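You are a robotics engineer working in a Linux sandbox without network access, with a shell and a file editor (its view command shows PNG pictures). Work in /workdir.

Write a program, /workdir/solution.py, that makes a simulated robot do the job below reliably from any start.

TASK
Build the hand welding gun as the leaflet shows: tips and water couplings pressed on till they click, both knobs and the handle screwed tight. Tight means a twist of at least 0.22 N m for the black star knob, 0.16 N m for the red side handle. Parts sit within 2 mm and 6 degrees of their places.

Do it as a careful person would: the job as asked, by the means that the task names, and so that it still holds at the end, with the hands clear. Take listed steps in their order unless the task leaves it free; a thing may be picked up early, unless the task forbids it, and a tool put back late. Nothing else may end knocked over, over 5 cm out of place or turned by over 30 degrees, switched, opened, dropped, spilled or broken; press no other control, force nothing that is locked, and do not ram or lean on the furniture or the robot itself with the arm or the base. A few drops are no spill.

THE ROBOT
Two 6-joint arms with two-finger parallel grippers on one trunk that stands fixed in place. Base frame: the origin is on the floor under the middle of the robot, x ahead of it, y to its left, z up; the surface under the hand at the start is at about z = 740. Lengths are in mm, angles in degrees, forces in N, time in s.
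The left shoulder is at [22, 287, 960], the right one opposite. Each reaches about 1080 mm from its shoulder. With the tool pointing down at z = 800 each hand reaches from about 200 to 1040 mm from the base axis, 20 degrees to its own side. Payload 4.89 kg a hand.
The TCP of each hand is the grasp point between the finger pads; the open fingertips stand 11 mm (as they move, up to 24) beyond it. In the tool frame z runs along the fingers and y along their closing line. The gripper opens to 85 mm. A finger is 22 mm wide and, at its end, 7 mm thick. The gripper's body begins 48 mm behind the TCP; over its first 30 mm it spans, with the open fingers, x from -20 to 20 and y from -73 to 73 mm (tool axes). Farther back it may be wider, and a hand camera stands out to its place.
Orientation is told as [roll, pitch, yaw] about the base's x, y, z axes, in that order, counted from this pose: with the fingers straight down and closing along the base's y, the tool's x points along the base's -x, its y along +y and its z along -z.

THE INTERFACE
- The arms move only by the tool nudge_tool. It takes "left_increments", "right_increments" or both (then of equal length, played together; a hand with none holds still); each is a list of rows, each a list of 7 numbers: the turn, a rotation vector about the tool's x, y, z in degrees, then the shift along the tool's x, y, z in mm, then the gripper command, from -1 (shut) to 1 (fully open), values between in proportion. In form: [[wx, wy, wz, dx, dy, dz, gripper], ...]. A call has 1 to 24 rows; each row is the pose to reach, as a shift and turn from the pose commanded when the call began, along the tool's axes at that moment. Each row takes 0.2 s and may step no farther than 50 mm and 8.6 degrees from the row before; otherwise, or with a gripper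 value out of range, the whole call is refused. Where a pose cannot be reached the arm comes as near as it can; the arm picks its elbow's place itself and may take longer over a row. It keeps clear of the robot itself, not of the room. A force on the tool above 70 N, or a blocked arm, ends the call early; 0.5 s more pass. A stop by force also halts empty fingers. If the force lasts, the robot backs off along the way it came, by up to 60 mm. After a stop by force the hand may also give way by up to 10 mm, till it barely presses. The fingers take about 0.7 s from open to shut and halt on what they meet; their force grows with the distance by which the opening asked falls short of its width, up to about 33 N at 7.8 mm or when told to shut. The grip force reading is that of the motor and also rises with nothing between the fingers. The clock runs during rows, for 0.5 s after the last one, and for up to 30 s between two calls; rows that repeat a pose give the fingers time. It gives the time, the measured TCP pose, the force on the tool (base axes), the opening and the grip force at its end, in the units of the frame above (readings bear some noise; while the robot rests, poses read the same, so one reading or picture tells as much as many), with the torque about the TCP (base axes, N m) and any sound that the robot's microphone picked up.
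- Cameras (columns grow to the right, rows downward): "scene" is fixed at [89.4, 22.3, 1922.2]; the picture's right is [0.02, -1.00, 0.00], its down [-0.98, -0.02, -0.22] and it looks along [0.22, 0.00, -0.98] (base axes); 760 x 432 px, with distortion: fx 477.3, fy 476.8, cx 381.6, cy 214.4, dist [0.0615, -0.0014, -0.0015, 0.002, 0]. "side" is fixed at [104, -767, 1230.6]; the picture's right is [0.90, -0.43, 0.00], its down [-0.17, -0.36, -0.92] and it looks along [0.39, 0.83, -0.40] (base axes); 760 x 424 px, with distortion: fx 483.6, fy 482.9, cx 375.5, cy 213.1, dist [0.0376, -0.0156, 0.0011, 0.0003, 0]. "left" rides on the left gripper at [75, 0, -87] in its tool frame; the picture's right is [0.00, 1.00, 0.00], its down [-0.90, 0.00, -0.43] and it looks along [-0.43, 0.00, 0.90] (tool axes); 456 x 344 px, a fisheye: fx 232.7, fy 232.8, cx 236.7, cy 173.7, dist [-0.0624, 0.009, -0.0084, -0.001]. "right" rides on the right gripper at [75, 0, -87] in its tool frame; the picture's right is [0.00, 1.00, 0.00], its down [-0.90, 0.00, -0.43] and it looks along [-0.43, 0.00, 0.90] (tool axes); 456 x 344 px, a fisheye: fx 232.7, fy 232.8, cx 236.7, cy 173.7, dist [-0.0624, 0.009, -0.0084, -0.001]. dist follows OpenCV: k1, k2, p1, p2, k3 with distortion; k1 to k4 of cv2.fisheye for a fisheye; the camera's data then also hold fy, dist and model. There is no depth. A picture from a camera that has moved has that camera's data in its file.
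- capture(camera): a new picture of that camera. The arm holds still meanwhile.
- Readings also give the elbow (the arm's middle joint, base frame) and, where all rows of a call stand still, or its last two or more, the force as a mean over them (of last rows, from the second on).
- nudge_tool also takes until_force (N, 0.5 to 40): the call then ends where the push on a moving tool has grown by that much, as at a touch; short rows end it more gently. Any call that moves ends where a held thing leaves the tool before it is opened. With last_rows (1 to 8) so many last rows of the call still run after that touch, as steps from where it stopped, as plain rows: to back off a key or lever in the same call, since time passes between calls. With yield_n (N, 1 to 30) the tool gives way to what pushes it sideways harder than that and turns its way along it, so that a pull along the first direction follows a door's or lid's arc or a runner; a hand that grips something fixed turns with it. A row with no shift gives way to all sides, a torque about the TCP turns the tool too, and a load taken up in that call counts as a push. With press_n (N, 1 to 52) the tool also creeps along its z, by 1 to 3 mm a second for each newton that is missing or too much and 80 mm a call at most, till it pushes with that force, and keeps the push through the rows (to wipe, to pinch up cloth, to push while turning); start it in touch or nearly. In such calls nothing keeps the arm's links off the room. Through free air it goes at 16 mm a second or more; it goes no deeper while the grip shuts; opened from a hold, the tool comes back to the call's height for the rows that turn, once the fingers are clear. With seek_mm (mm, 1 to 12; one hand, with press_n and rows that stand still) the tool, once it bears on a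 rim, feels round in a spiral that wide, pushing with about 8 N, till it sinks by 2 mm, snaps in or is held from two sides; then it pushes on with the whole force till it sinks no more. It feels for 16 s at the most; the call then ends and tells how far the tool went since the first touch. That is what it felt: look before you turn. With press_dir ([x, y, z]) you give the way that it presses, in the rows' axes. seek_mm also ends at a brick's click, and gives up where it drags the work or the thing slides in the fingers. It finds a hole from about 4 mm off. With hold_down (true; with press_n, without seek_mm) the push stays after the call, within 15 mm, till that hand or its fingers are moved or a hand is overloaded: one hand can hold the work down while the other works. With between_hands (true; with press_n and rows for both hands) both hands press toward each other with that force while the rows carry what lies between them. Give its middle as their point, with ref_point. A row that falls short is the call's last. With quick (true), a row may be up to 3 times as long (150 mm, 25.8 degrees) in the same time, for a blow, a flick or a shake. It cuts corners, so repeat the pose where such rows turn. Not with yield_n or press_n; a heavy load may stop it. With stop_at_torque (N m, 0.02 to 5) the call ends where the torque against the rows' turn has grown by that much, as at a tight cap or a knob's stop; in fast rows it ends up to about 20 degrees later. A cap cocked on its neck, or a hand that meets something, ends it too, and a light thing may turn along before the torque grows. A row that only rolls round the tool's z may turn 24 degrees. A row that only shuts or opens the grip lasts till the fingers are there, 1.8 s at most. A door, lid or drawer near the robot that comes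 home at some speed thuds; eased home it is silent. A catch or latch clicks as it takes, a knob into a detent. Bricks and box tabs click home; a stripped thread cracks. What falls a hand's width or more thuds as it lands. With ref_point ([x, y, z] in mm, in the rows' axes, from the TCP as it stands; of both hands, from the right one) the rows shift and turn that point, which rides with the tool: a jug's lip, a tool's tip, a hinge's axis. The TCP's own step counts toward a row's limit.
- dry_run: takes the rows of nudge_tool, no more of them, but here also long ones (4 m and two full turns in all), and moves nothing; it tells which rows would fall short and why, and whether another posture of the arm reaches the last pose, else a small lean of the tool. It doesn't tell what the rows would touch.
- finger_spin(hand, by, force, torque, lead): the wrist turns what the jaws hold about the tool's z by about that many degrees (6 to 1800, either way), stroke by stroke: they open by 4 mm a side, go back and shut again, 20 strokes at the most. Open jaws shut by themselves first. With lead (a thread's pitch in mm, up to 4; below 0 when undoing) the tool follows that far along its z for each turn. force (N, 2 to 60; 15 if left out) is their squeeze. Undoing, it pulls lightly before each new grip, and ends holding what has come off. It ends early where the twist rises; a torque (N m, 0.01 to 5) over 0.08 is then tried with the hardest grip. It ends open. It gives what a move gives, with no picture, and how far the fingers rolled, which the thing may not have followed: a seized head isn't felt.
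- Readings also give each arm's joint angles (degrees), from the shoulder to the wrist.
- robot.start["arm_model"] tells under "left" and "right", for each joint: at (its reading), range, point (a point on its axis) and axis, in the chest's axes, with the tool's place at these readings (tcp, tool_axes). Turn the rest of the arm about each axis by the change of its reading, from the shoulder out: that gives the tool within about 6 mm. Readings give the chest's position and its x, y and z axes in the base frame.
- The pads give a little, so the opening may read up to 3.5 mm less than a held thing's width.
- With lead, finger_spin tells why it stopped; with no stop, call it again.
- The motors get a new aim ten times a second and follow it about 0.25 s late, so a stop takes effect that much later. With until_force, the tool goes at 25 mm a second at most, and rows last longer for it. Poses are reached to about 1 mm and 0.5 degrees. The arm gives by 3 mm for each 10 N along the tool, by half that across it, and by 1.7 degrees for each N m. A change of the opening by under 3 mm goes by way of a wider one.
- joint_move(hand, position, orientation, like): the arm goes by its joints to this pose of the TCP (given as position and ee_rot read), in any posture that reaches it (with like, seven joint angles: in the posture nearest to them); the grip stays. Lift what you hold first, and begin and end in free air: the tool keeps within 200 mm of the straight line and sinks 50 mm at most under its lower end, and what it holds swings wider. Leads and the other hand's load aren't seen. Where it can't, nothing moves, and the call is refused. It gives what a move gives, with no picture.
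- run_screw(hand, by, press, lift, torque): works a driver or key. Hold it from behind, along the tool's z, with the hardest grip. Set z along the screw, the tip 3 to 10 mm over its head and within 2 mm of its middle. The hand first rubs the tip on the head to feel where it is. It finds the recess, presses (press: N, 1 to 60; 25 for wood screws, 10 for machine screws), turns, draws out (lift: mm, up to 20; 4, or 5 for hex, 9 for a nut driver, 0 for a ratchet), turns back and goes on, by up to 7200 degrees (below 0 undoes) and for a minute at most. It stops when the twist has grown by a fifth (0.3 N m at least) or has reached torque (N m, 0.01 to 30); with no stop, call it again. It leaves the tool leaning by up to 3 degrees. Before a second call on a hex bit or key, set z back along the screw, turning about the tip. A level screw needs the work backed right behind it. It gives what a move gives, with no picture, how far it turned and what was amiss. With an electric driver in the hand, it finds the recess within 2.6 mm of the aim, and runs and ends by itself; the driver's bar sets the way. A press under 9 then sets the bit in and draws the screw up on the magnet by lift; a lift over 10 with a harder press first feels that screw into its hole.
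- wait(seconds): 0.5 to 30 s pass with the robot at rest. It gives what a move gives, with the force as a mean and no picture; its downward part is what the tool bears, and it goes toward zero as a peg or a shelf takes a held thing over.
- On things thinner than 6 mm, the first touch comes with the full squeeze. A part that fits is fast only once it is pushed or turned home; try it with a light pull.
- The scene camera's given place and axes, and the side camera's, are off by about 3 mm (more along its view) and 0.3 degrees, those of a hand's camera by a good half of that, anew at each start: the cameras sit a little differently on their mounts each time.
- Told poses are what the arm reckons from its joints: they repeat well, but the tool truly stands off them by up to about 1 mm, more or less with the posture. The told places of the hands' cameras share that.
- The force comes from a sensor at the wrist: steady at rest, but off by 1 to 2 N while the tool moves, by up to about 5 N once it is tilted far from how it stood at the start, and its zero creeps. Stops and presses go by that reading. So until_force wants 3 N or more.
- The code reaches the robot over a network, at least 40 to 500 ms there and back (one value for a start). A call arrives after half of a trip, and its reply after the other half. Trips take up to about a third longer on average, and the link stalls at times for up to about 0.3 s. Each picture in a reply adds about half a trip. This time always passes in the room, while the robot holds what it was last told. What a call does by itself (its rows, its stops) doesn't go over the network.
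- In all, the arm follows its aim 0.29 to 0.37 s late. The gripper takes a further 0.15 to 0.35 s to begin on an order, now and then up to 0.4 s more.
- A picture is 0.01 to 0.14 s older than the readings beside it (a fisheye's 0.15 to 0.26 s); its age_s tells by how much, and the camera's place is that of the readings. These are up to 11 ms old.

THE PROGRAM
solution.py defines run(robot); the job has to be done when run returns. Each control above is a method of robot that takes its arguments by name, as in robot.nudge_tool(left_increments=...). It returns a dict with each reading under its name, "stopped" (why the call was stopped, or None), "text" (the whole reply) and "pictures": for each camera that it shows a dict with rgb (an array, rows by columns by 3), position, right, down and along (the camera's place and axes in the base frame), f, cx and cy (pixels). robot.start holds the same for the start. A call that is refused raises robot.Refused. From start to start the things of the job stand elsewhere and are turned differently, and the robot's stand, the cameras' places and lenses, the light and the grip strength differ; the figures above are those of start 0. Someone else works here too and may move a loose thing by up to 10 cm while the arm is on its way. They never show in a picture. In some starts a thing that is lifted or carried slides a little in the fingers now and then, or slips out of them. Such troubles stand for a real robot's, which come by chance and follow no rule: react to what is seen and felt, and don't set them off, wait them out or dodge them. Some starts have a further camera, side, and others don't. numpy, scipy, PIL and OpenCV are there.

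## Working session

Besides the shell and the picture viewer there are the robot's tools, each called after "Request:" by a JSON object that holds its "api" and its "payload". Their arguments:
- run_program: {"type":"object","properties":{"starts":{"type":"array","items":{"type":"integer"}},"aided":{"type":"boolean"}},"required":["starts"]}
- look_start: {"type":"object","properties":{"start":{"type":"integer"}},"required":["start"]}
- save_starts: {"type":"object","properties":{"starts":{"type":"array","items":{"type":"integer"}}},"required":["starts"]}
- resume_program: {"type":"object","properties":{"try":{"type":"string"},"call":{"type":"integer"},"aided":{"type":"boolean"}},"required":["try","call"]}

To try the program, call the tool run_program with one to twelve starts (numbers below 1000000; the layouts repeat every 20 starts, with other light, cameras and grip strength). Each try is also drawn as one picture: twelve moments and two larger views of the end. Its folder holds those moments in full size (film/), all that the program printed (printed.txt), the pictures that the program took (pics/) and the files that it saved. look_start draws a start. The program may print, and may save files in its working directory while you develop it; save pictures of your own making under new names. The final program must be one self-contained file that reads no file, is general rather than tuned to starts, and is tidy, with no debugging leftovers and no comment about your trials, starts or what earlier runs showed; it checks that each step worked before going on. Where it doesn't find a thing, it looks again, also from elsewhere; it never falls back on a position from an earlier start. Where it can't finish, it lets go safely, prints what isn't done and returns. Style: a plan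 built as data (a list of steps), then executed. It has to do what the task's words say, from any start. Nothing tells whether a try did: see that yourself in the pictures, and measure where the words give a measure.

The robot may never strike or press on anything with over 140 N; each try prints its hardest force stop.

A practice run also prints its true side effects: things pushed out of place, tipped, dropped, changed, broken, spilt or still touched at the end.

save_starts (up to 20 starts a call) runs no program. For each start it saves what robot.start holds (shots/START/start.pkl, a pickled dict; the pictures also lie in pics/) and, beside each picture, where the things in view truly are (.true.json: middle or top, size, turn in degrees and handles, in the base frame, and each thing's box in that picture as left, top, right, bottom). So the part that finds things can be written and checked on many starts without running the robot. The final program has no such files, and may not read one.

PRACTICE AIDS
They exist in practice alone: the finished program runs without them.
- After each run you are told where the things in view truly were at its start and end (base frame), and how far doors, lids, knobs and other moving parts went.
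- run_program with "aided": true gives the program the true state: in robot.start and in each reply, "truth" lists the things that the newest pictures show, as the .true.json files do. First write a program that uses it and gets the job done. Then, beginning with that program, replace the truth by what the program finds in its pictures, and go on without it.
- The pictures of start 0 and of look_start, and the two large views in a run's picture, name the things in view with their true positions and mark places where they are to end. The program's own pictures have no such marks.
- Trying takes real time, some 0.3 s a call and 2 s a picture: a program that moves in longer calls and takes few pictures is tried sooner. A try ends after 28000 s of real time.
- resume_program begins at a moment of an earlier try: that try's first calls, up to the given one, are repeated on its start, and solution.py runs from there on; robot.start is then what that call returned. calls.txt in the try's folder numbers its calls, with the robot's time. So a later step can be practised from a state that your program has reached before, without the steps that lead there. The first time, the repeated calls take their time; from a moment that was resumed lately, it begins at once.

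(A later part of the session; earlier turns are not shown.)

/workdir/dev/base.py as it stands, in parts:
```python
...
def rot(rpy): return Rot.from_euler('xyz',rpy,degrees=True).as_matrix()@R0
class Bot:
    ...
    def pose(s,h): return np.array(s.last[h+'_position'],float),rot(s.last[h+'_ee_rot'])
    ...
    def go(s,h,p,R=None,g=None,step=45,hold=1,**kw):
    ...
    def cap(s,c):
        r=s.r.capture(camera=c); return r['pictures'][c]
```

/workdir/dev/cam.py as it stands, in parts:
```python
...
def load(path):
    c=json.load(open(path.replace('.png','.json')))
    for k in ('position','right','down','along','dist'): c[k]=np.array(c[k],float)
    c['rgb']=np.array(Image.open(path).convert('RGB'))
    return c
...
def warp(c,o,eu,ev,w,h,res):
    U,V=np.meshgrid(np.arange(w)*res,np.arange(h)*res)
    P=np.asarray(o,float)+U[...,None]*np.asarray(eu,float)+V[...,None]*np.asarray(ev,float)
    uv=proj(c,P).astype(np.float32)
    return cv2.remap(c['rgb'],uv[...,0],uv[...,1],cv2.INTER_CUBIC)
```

View /workdir/t.png

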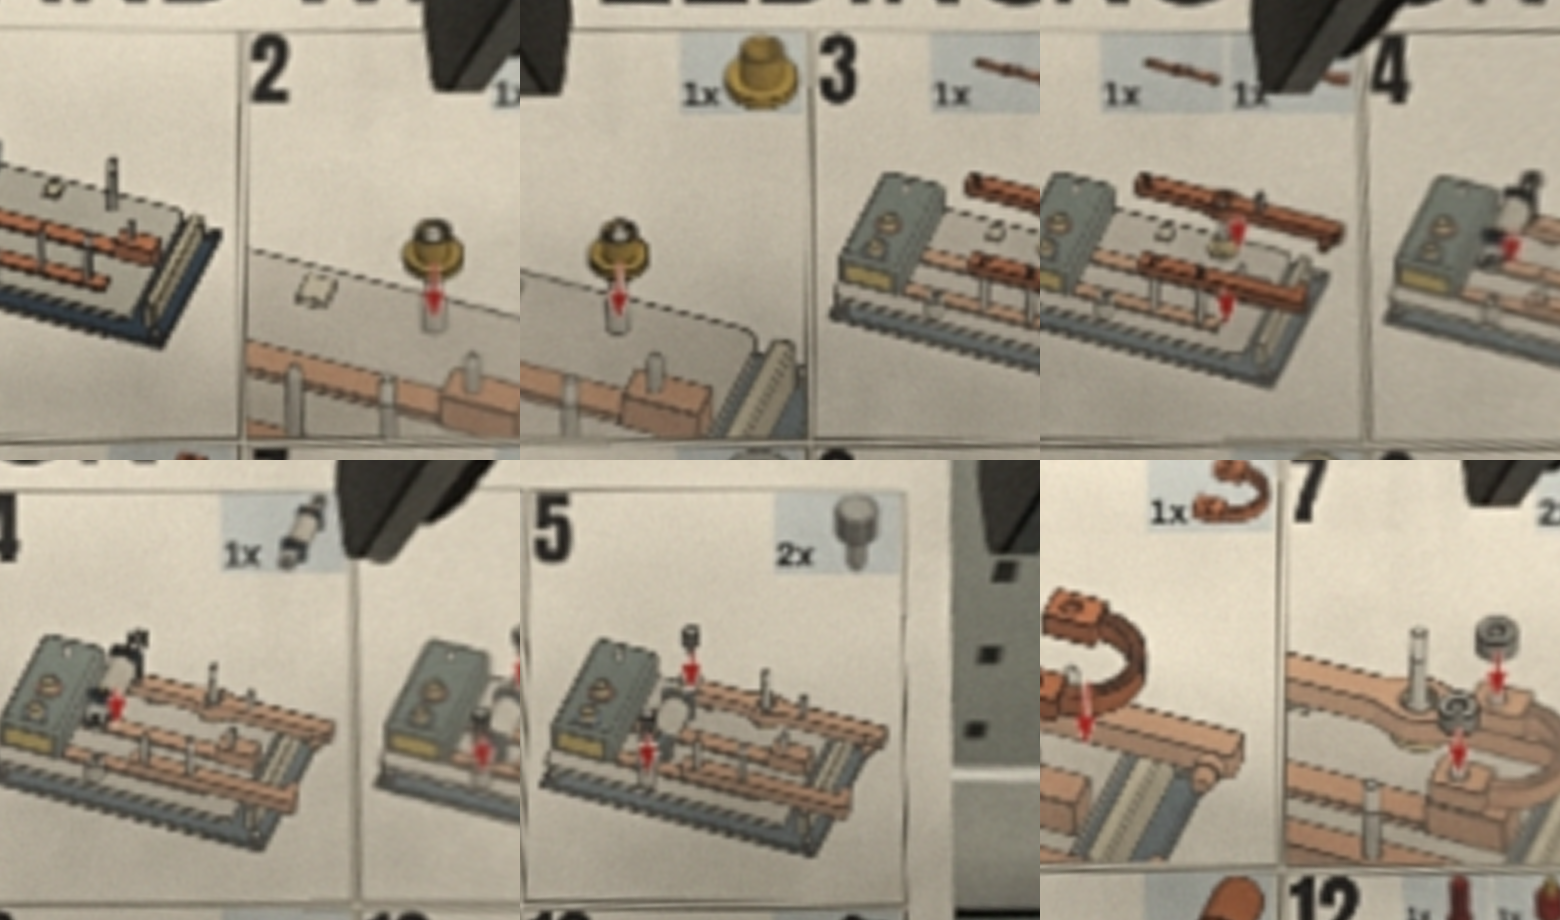

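View /workdir/t2.png

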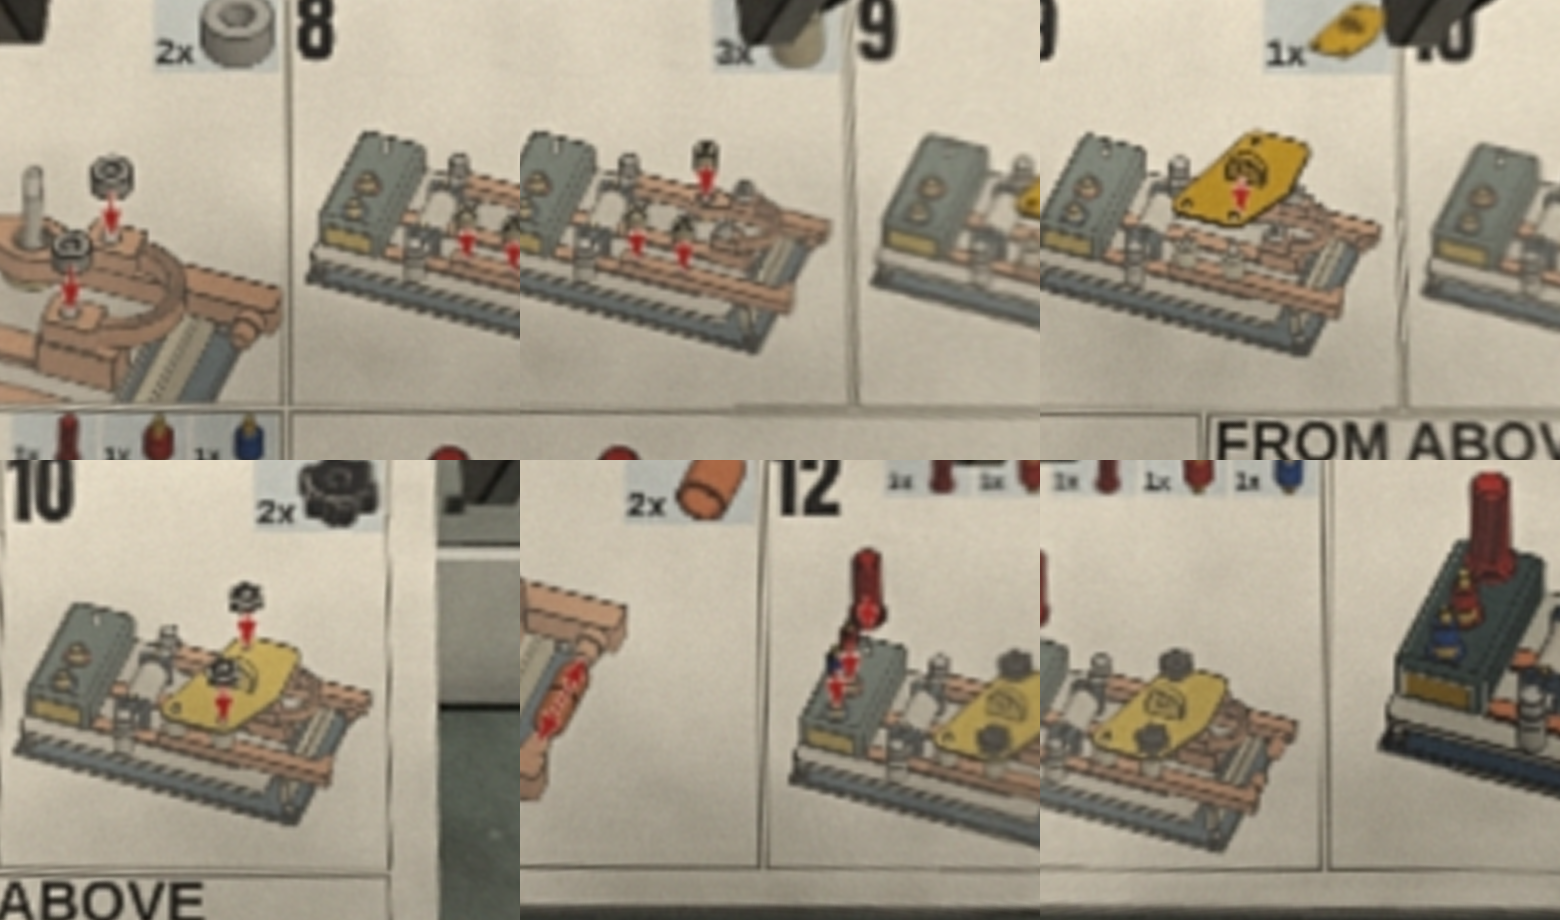

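View /workdir/t3.png

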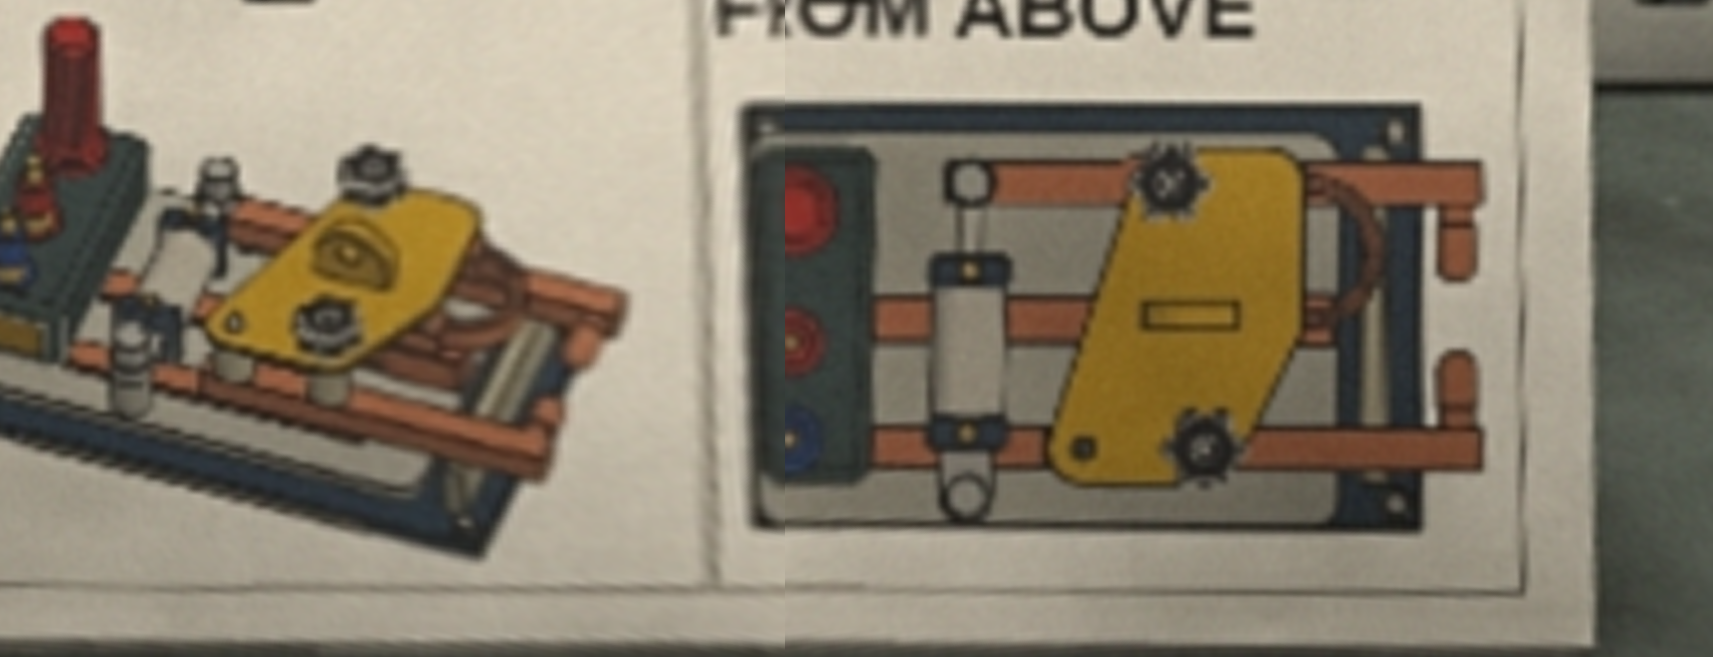

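```bash
cd /workdir; cat > dev/mont.py <<'EOF'
import sys
from PIL import Image, ImageDraw
# usage: mont.py out cols scale files...
out,cols,sc=sys.argv[1],int(sys.argv[2]),float(sys.argv[3]); fs=sys.argv[4:]
ims=[Image.open(f).convert('RGB') for f in fs]
ims=[i.resize((int(i.width*sc),int(i.height*sc)),Image.BICUBIC) for i in ims]
w=max(i.width for i in ims);h=max(i.height for i in ims)
W=Image.new('RGB',(w*cols,h*((len(ims)+cols-1)//cols)))
for k,i in enumerate(ims):
    ImageDraw.Draw(i).text((3,3),'/'.join(fs[k].split('/')[-3:]),fill=(255,255,0))
    W.paste(i,((k%cols)*w,(k//cols)*h))
W.save(out)
EOF
python3 dev/mont.py t.png 4 1 $(ls runs/002_start0/pics/*_left.png | tail -12); python3 dev/mont.py t2.png 2 2 runs/002_start0/pics/0{42,47,51,61}_left.png
```

```text
(no output)
```

View /workdir/t.png

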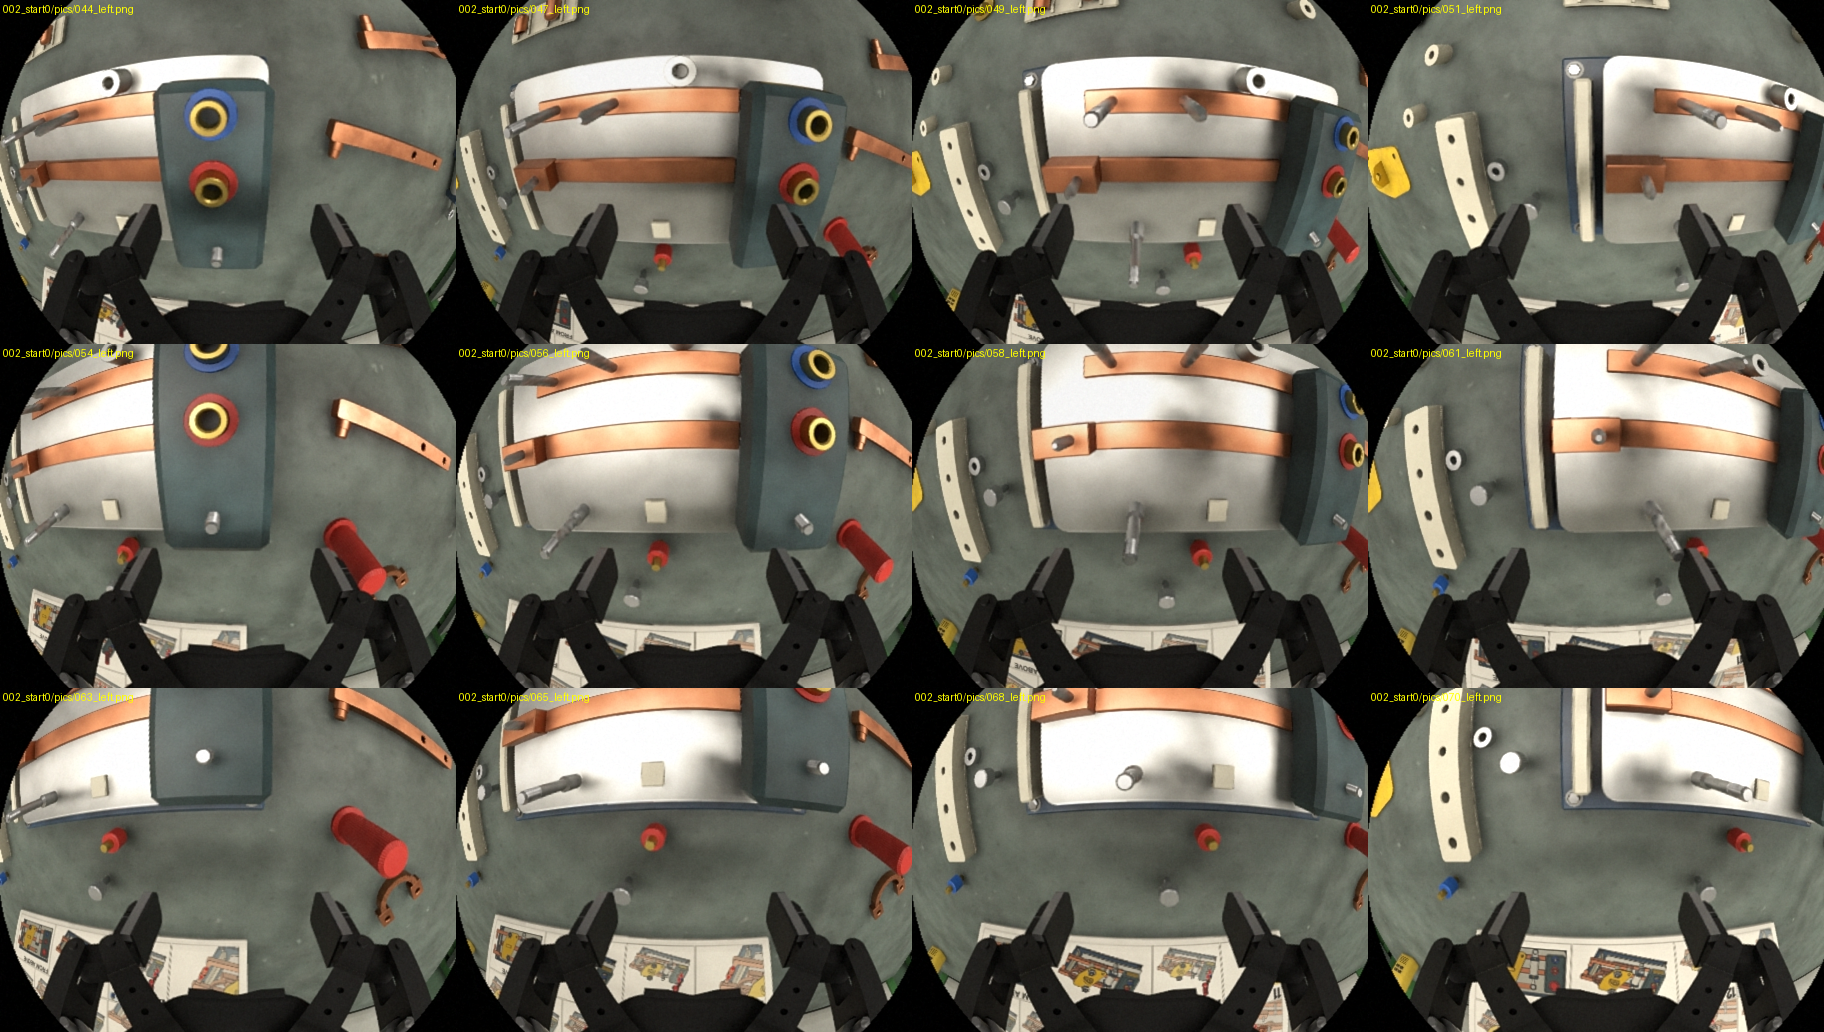

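View /workdir/t2.png

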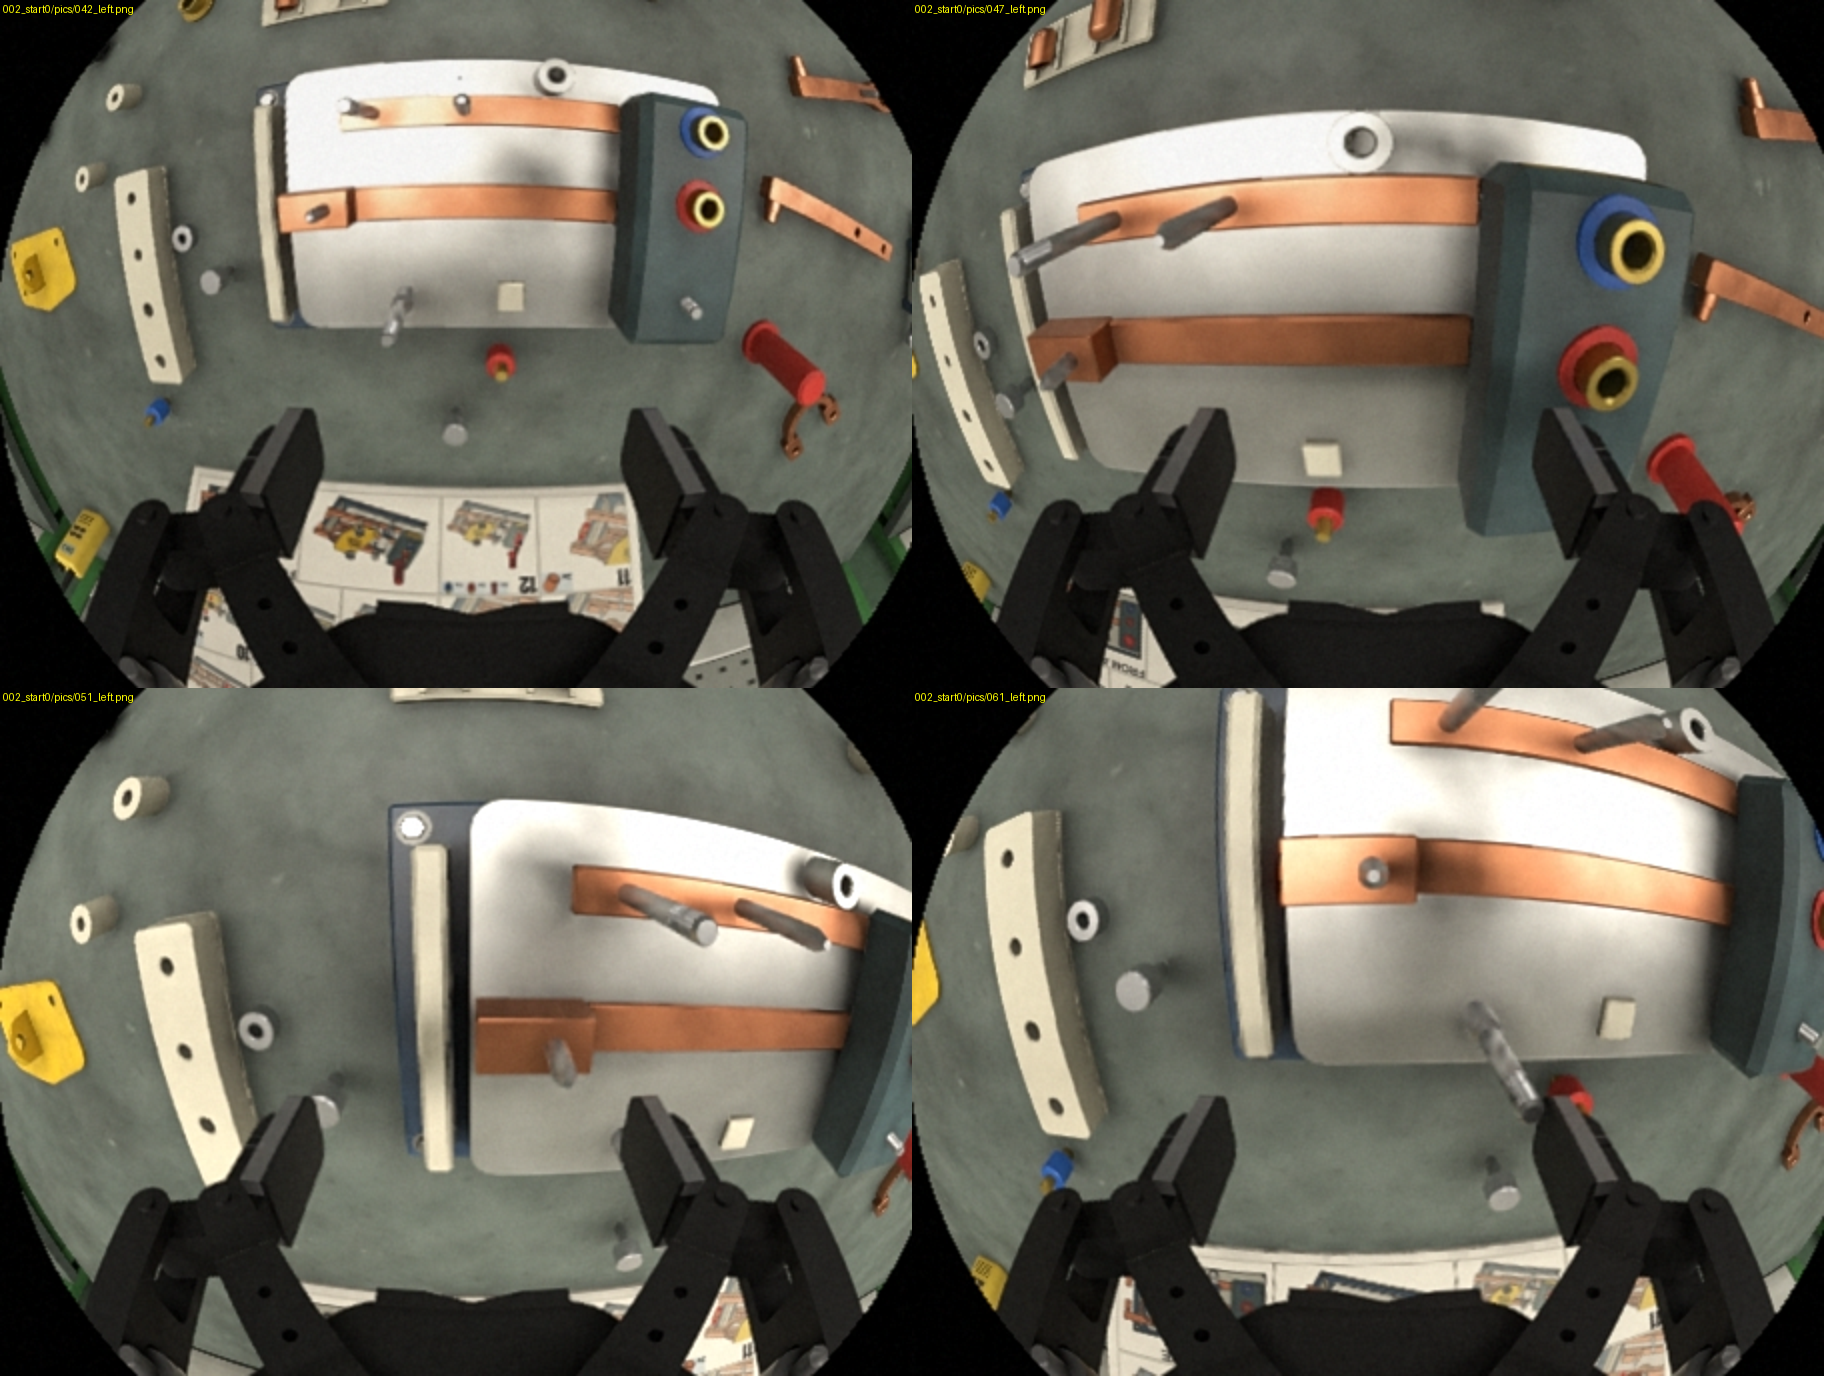

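```bash
cd /workdir; cat > dev/all.py <<'EOF'
import sys; sys.path.insert(0,'dev')
from cam import *
from PIL import ImageDraw
ims=[]
for s in range(20):
    c=load(f'shots/{s}/pics/000_scene.png')
    im=Image.fromarray(warp(c,[900,900,750],[0,-1,0],[-1,0,0],700,350,2.0))
    ImageDraw.Draw(im).text((3,3),str(s),fill=(255,255,0))
    ims.append(np.array(im))
Image.fromarray(np.vstack([np.hstack(ims[i*3:i*3+3]) for i in range(4)])).save('t.png')
ims.append(ims[0]*0)
Image.fromarray(np.vstack([np.hstack(ims[i*3:i*3+3]) for i in range(4,7)])).save('t2.png')
EOF
python3 dev/all.py
```

```text
(no output)
```

View /workdir/t.png

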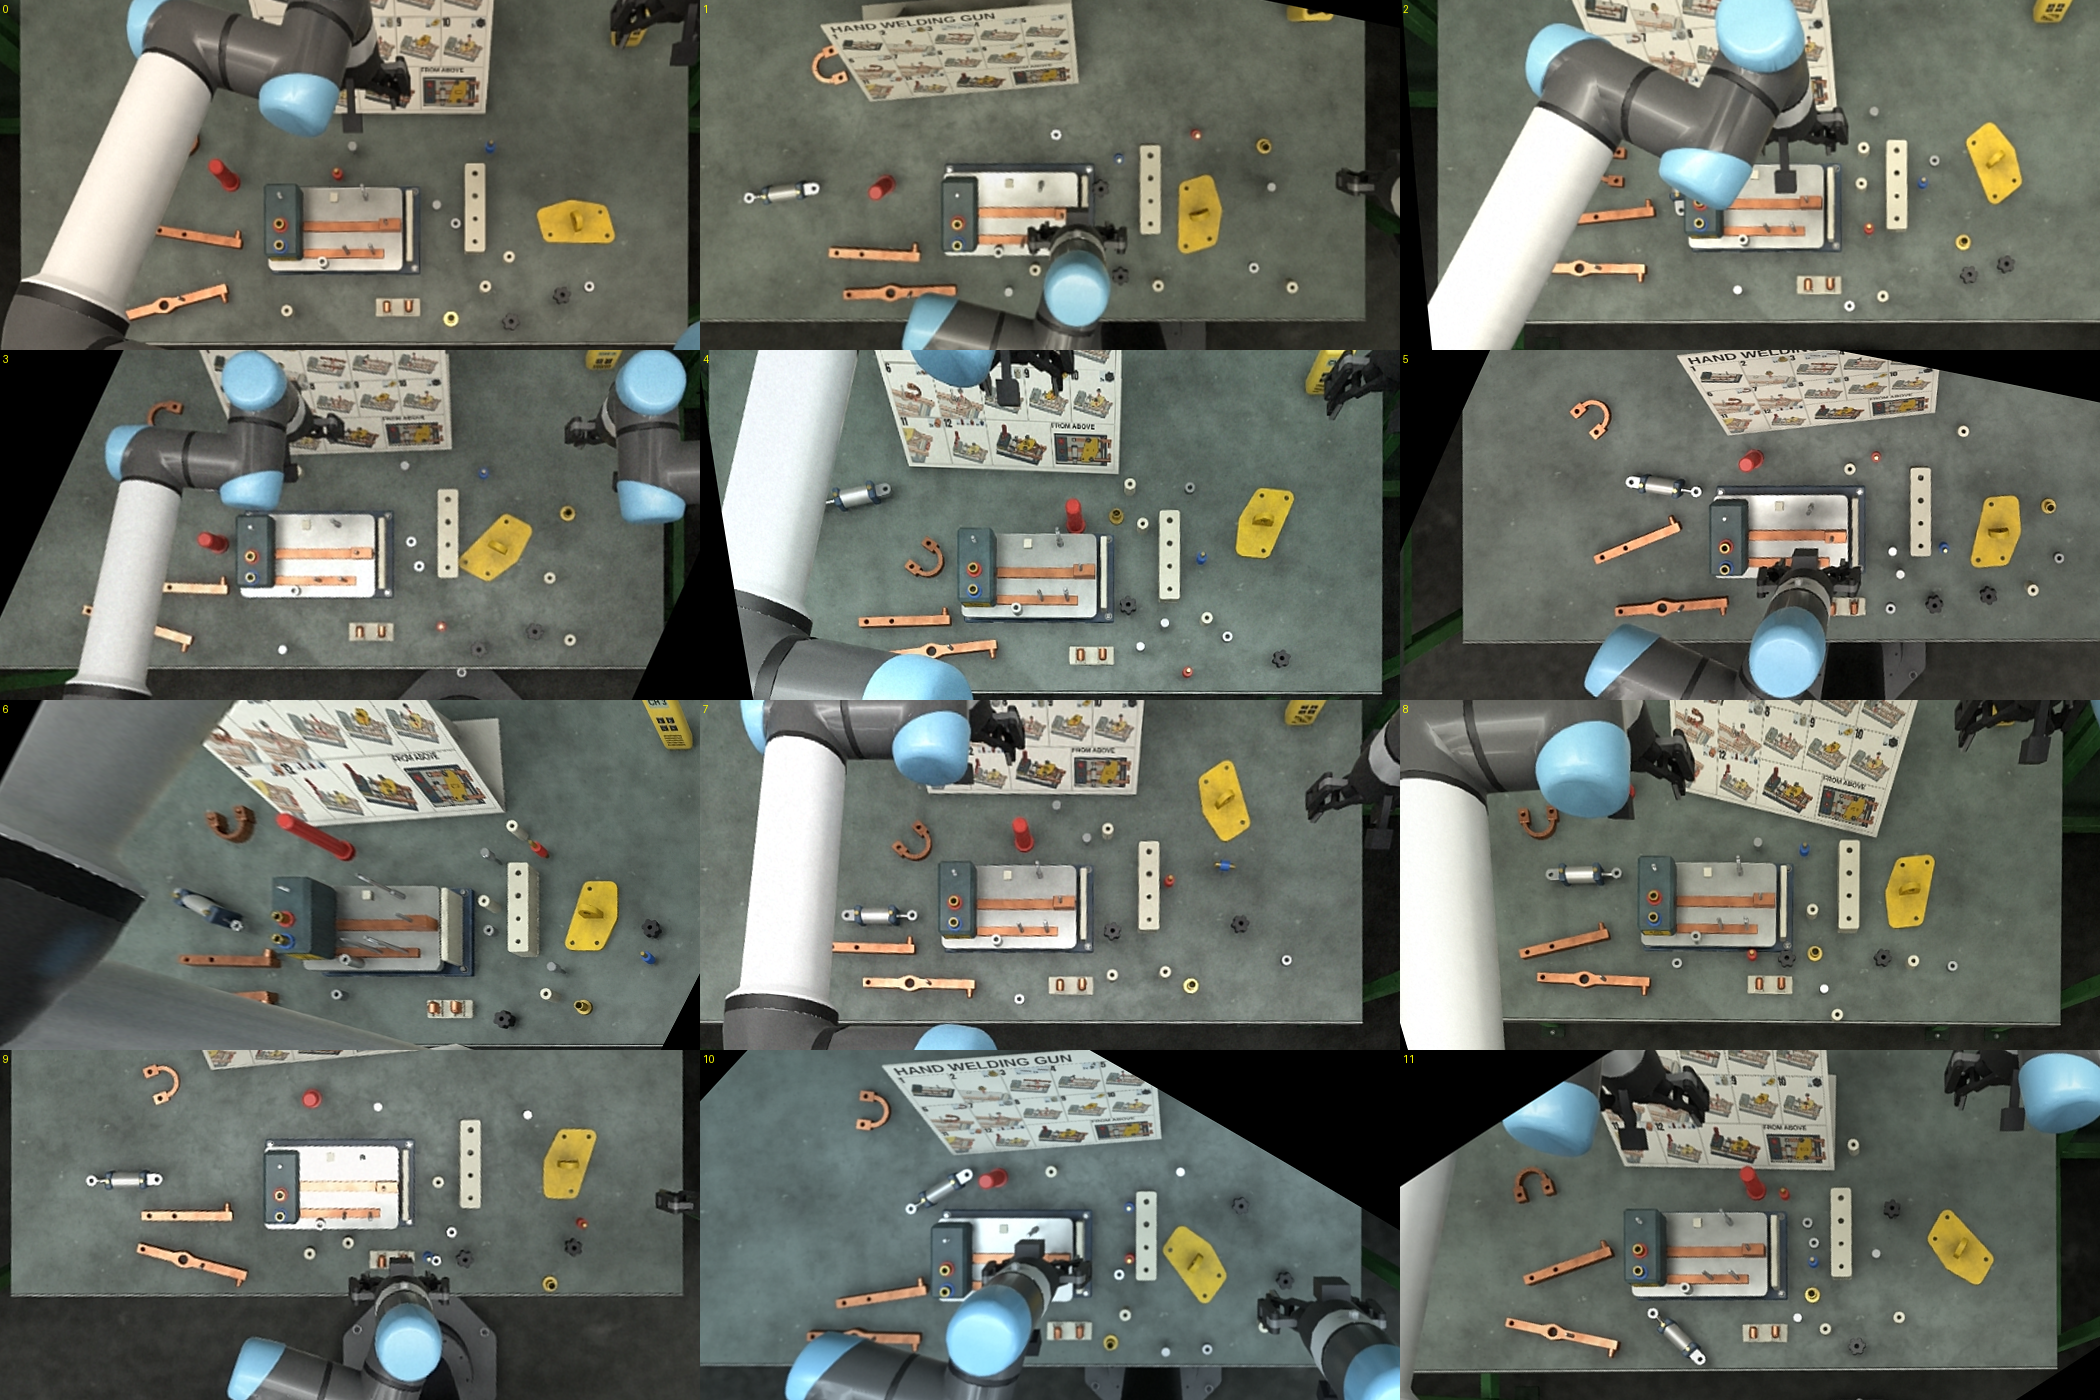

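View /workdir/t2.png

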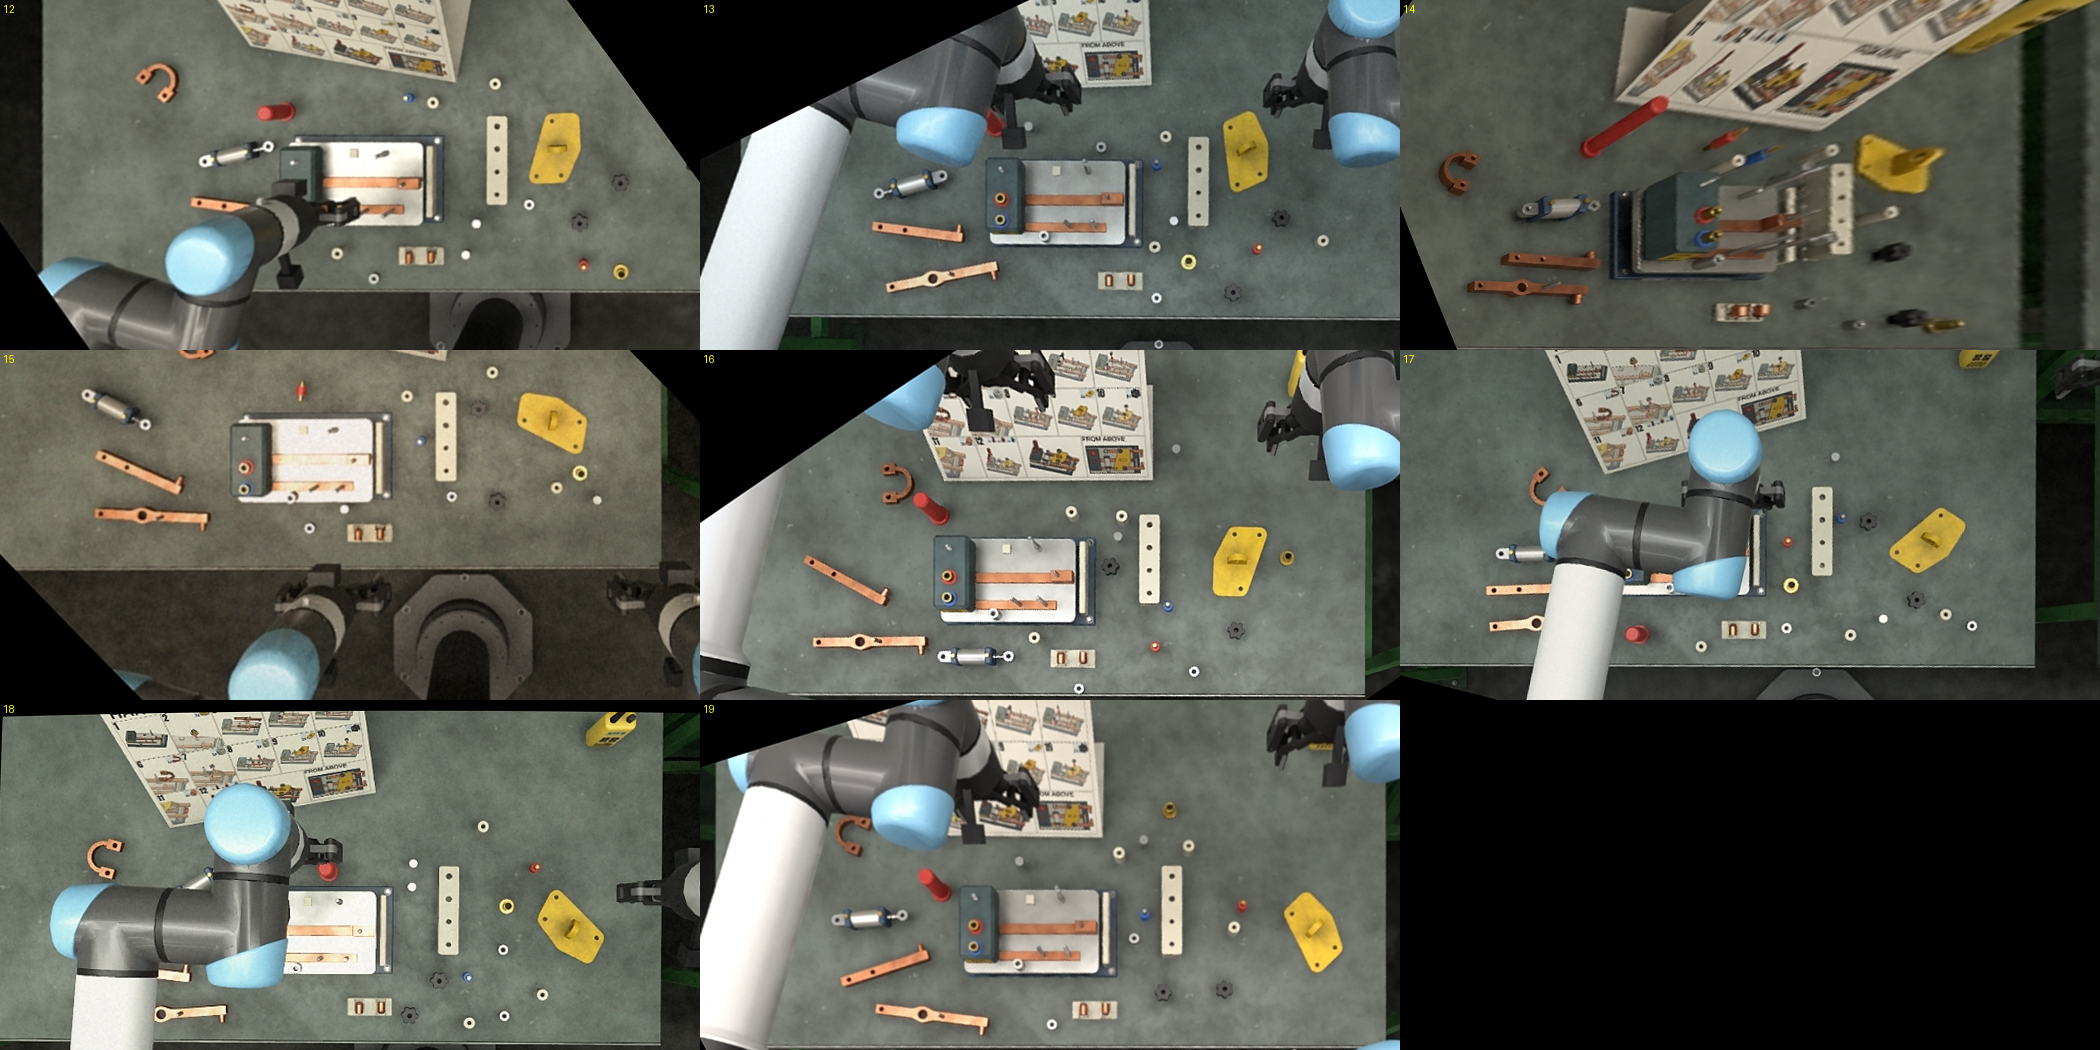

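```bash
cd /workdir; cat > dev/truth.py <<'EOF'
import json,glob
def truth(s):
    seen={}
    for f in glob.glob(f'/workdir/shots/{s%20}/pics/*.true.json'):
        for t in json.load(open(f))['things']:
            seen[(t['name'],tuple(t['centre']))]=t
    return [seen[k] for k in sorted(seen)]
EOF
python3 -c "
import sys; sys.path.insert(0,'dev')
from truth import *
import numpy as np, collections
D=collections.defaultdict(list)
for s in range(20):
    T=truth(s)
    tips=[t for t in T if 'tip' in t['name']]
    ref=np.mean([t['centre'] for t in tips],0) if len(tips)==2 else None
    print(s,len(T),'tips',[(t['centre'],t['yaw']) for t in tips],[(t['name'],t['centre'],t['tilt'],t['foot_top_z']) for t in T if t['tilt'] not in (0,) and not ('arm' in t['name'] or 'tip' in t['name']) or ('arm' in t['name'] and t['tilt']!=90)])
    for t in T: D[t['name']].append(t['centre'][:2]+[t['yaw']]+list(np.array(t['centre'][:2])-ref[:2]))
for k,v in D.items():
    v=np.array(v); print(k,len(v),v.min(0),v.max(0))
for k in ('air cylinder','copper shunt','yellow side plate','short copper arm','long copper arm'): print(k,[int(x[2]) for x in D[k]])
"
```

```text
0 16 tips [([285.0, 87.0, 756.0], -90.0), ([285.0, 131.0, 756.0], -90.0)] []
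1 16 tips [([334.0, 138.0, 756.0], -90.0), ([335.0, 182.0, 756.0], -90.0)] [('black star knob', [530.0, 104.0, 752.0], 4, [739.0, 764.0])]
2 16 tips [([334.0, 38.0, 756.0], -90.0), ([335.0, 82.0, 756.0], -90.0)] []
3 16 tips [([335.0, 137.0, 756.0], -90.0), ([335.0, 181.0, 756.0], -90.0)] []
4 16 tips [([285.0, 87.0, 756.0], -90.0), ([285.0, 131.0, 756.0], -90.0)] []
5 16 tips [([385.0, -12.0, 756.0], -90.0), ([385.0, 32.0, 756.0], -90.0)] []
6 16 tips [([285.0, -12.0, 756.0], -90.0), ([285.0, 32.0, 756.0], -90.0)] []
7 16 tips [([335.0, 137.0, 756.0], -90.0), ([335.0, 181.0, 756.0], -90.0)] []
8 16 tips [([335.0, 137.0, 756.0], -90.0), ([335.0, 181.0, 756.0], -90.0)] []
9 16 tips [([484.0, 88.0, 756.0], -90.0), ([485.0, 132.0, 756.0], -90.0)] []
10 16 tips [([335.0, 137.0, 756.0], -90.0), ([335.0, 181.0, 756.0], -90.0)] []
11 16 tips [([335.0, 137.0, 756.0], -90.0), ([335.0, 181.0, 756.0], -90.0)] []
12 16 tips [([385.0, 37.0, 756.0], -90.0), ([385.0, 81.0, 756.0], -90.0)] []
13 16 tips [([335.0, 37.0, 756.0], -90.0), ([335.0, 81.0, 756.0], -90.0)] []
14 16 tips [([285.0, 187.0, 756.0], -90.0), ([285.0, 231.0, 756.0], -90.0)] []
15 16 tips [([534.0, 138.0, 756.0], -90.0), ([535.0, 182.0, 756.0], -90.0)] []
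16 16 tips [([285.0, 137.0, 756.0], -90.0), ([285.0, 181.0, 756.0], -90.0)] []
17 16 tips [([334.0, 188.0, 756.0], -90.0), ([335.0, 232.0, 756.0], -90.0)] []
18 16 tips [([285.0, 137.0, 756.0], -90.0), ([285.0, 181.0, 756.0], -90.0)] []
19 16 tips [([285.0, 87.0, 756.0], -90.0), ([285.0, 131.0, 756.0], -90.0)] []
air cylinder 20 [ 287.  332. -180.   -8.  173.] [785. 737. 179. 311. 577.]
black star knob 20 [ 277. -401. -178.  -36. -411.] [783. 104. 179. 253. -56.]
clevis pin 40 [ 297. -292. -173.  -35. -452.] [794. 331. 165. 409. 180.]
copper gun tip 40 [285.  -12.  -90.   -0.5 -22. ] [ 5.35e+02  2.32e+02 -9.00e+01  5.00e-01  2.20e+01]
copper shunt 20 [ 472.  436. -173.  187.  314.] [918. 783. 135. 440. 574.]
flanged bush 20 [ 260.  -405.  -168.   -48.5 -429. ] [688. 115. 179. 403. -49.]
long copper arm 20 [ 265.  353. -106.  -20.  301.] [567. 642. -75.  40. 469.]
nylon spacer 60 [ 257. -368. -172.  -62. -435.] [857. 330. 179. 368. 221.]
short copper arm 20 [ 360.   424.  -118.    72.5  367. ] [667. 635. -68. 163. 458.]
steel collar 40 [ 224. -425. -163.  -61. -457.] [637. 347. 177. 336. 222.]
yellow side plate 20 [ 443. -328. -122.  133. -437.] [ 754.  -88.  174.  375. -245.]
air cylinder [-79, 8, -84, 179, 13, 171, 151, -180, -178, 1, 32, -45, -167, 16, -177, 153, -180, -179, 33, -176]
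copper shunt [-136, 110, 86, 75, -126, -47, -167, -134, -173, -69, -97, 15, -40, 49, 68, 119, -87, 135, 75, 69]
yellow side plate [17, -73, -51, -117, 84, -86, -90, 124, 97, 89, -35, 150, -88, -65, 174, -9, 89, -122, 153, -46]
short copper arm [-99, -93, -84, -92, -88, -68, -91, -91, -76, -90, -81, -71, -97, -97, -94, -114, -118, -88, -96, -72]
long copper arm [-75, -88, -91, -106, -84, -85, -86, -91, -92, -105, -91, -102, -78, -78, -92, -93, -89, -85, -86, -97]
```

```bash
cd /workdir && cat >> dev/base.py <<'EOF'
    def look(s,h,T,dist,yaw,tilt,off=0,zmin=790,safe=900):
        """camera at dist from T, view direction tilt from vertical, target off degrees above the optical axis"""
        R=rot([0,-(tilt+off-25.5),yaw])
        a=np.radians([tilt,yaw]); d=np.array([np.sin(a[0])*np.cos(a[1]),np.sin(a[0])*np.sin(a[1]),-np.cos(a[0])])
        while True:
            p=np.array(T,float)-d*dist-R@np.array([75,0,-87.])
            if p[2]>=zmin: break
            dist+=2
        q,Rq=s.pose(h)
        if q[2]<safe and np.linalg.norm(q[:2]-p[:2])+Rot.from_matrix(Rq.T@R).magnitude()*50>5: s.go(h,[q[0],q[1],safe],Rq,hold=0)
        if p[2]<safe: s.go(h,[p[0],p[1],safe],R,hold=0)
        s.go(h,p,R,hold=2)
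        return s.cap(h)
EOF
cat dev/base.py > solution.py; cat >> solution.py <<'EOF'
def run(robot):
    b=Bot(robot); log=[]
    def L(name,h,T,dist,yaw,tilt,off=0,zmin=790):
        c=b.look(h,T,dist,yaw,tilt,off,zmin); c['name']=name; c['h']=h; c['pose']=b.pose(h); c['args']=(T,dist,yaw,tilt,off); log.append(c)
        pickle.dump(log,open('views.pkl','wb'))
    b.go('right',[450,-550,1050]); b.go('left',[480,200,950])
    for yaw in (0,90,-90):
        for T in ([445,330,810],[445,230,780],[445,130,790]):
            L('jig','left',T,170,yaw,0,15,875)
            L('jig','left',T,190,yaw,45,8,875)
        b.go('left',[480,200,950],[0,0,0])
    for T in ([445,330,810],[445,230,780],[445,130,790]):
        L('jig','left',T,210,0,62,8,875)
    for name,T,yaws in (('long',[288,561,750],(15,-75)),('short',[435,513,750],(-9,-99)),('cyl',[461,681,760],(11,-79)),('shunt',[621,543,750],(0,-90)),('tips',[285,109,755],(0,-90,90))):
        for yaw in yaws:
            L(name,'left',T,140,yaw,0,20,805)
            if not(name in('long','tips') and abs(yaw)<30): L(name,'left',T,140,yaw,50,8,815)
        b.go('left',[b.pose('left')[0][0],b.pose('left')[0][1],900]); b.go('left',b.pose('left')[0],[0,0,0])
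    L('handle','left',[530,445,790],150,0,55,5,870)
    L('handle','left',[530,445,830],140,0,0,20,870)
    b.go('left',[450,550,1050],[0,0,0])
    for name,T in (('bush',[261,3,750]),('spacer',[324,-66,755]),('knob',[307,-220,752]),('collar',[326,-276,746]),('plate',[451,-250,750]),('pin',[482,31,760]),('blue',[590,-80,760])):
        L(name,'right',T,130,0,0,20,805)
        L(name,'right',T,130,90,45,8,805)
        L(name,'right',T,140,60 if T[0]<400 else 0,62,8,805)
    L('rack','right',[475,-50,760],170,90,0,20,805)
EOF
```

```text
(no output)
```

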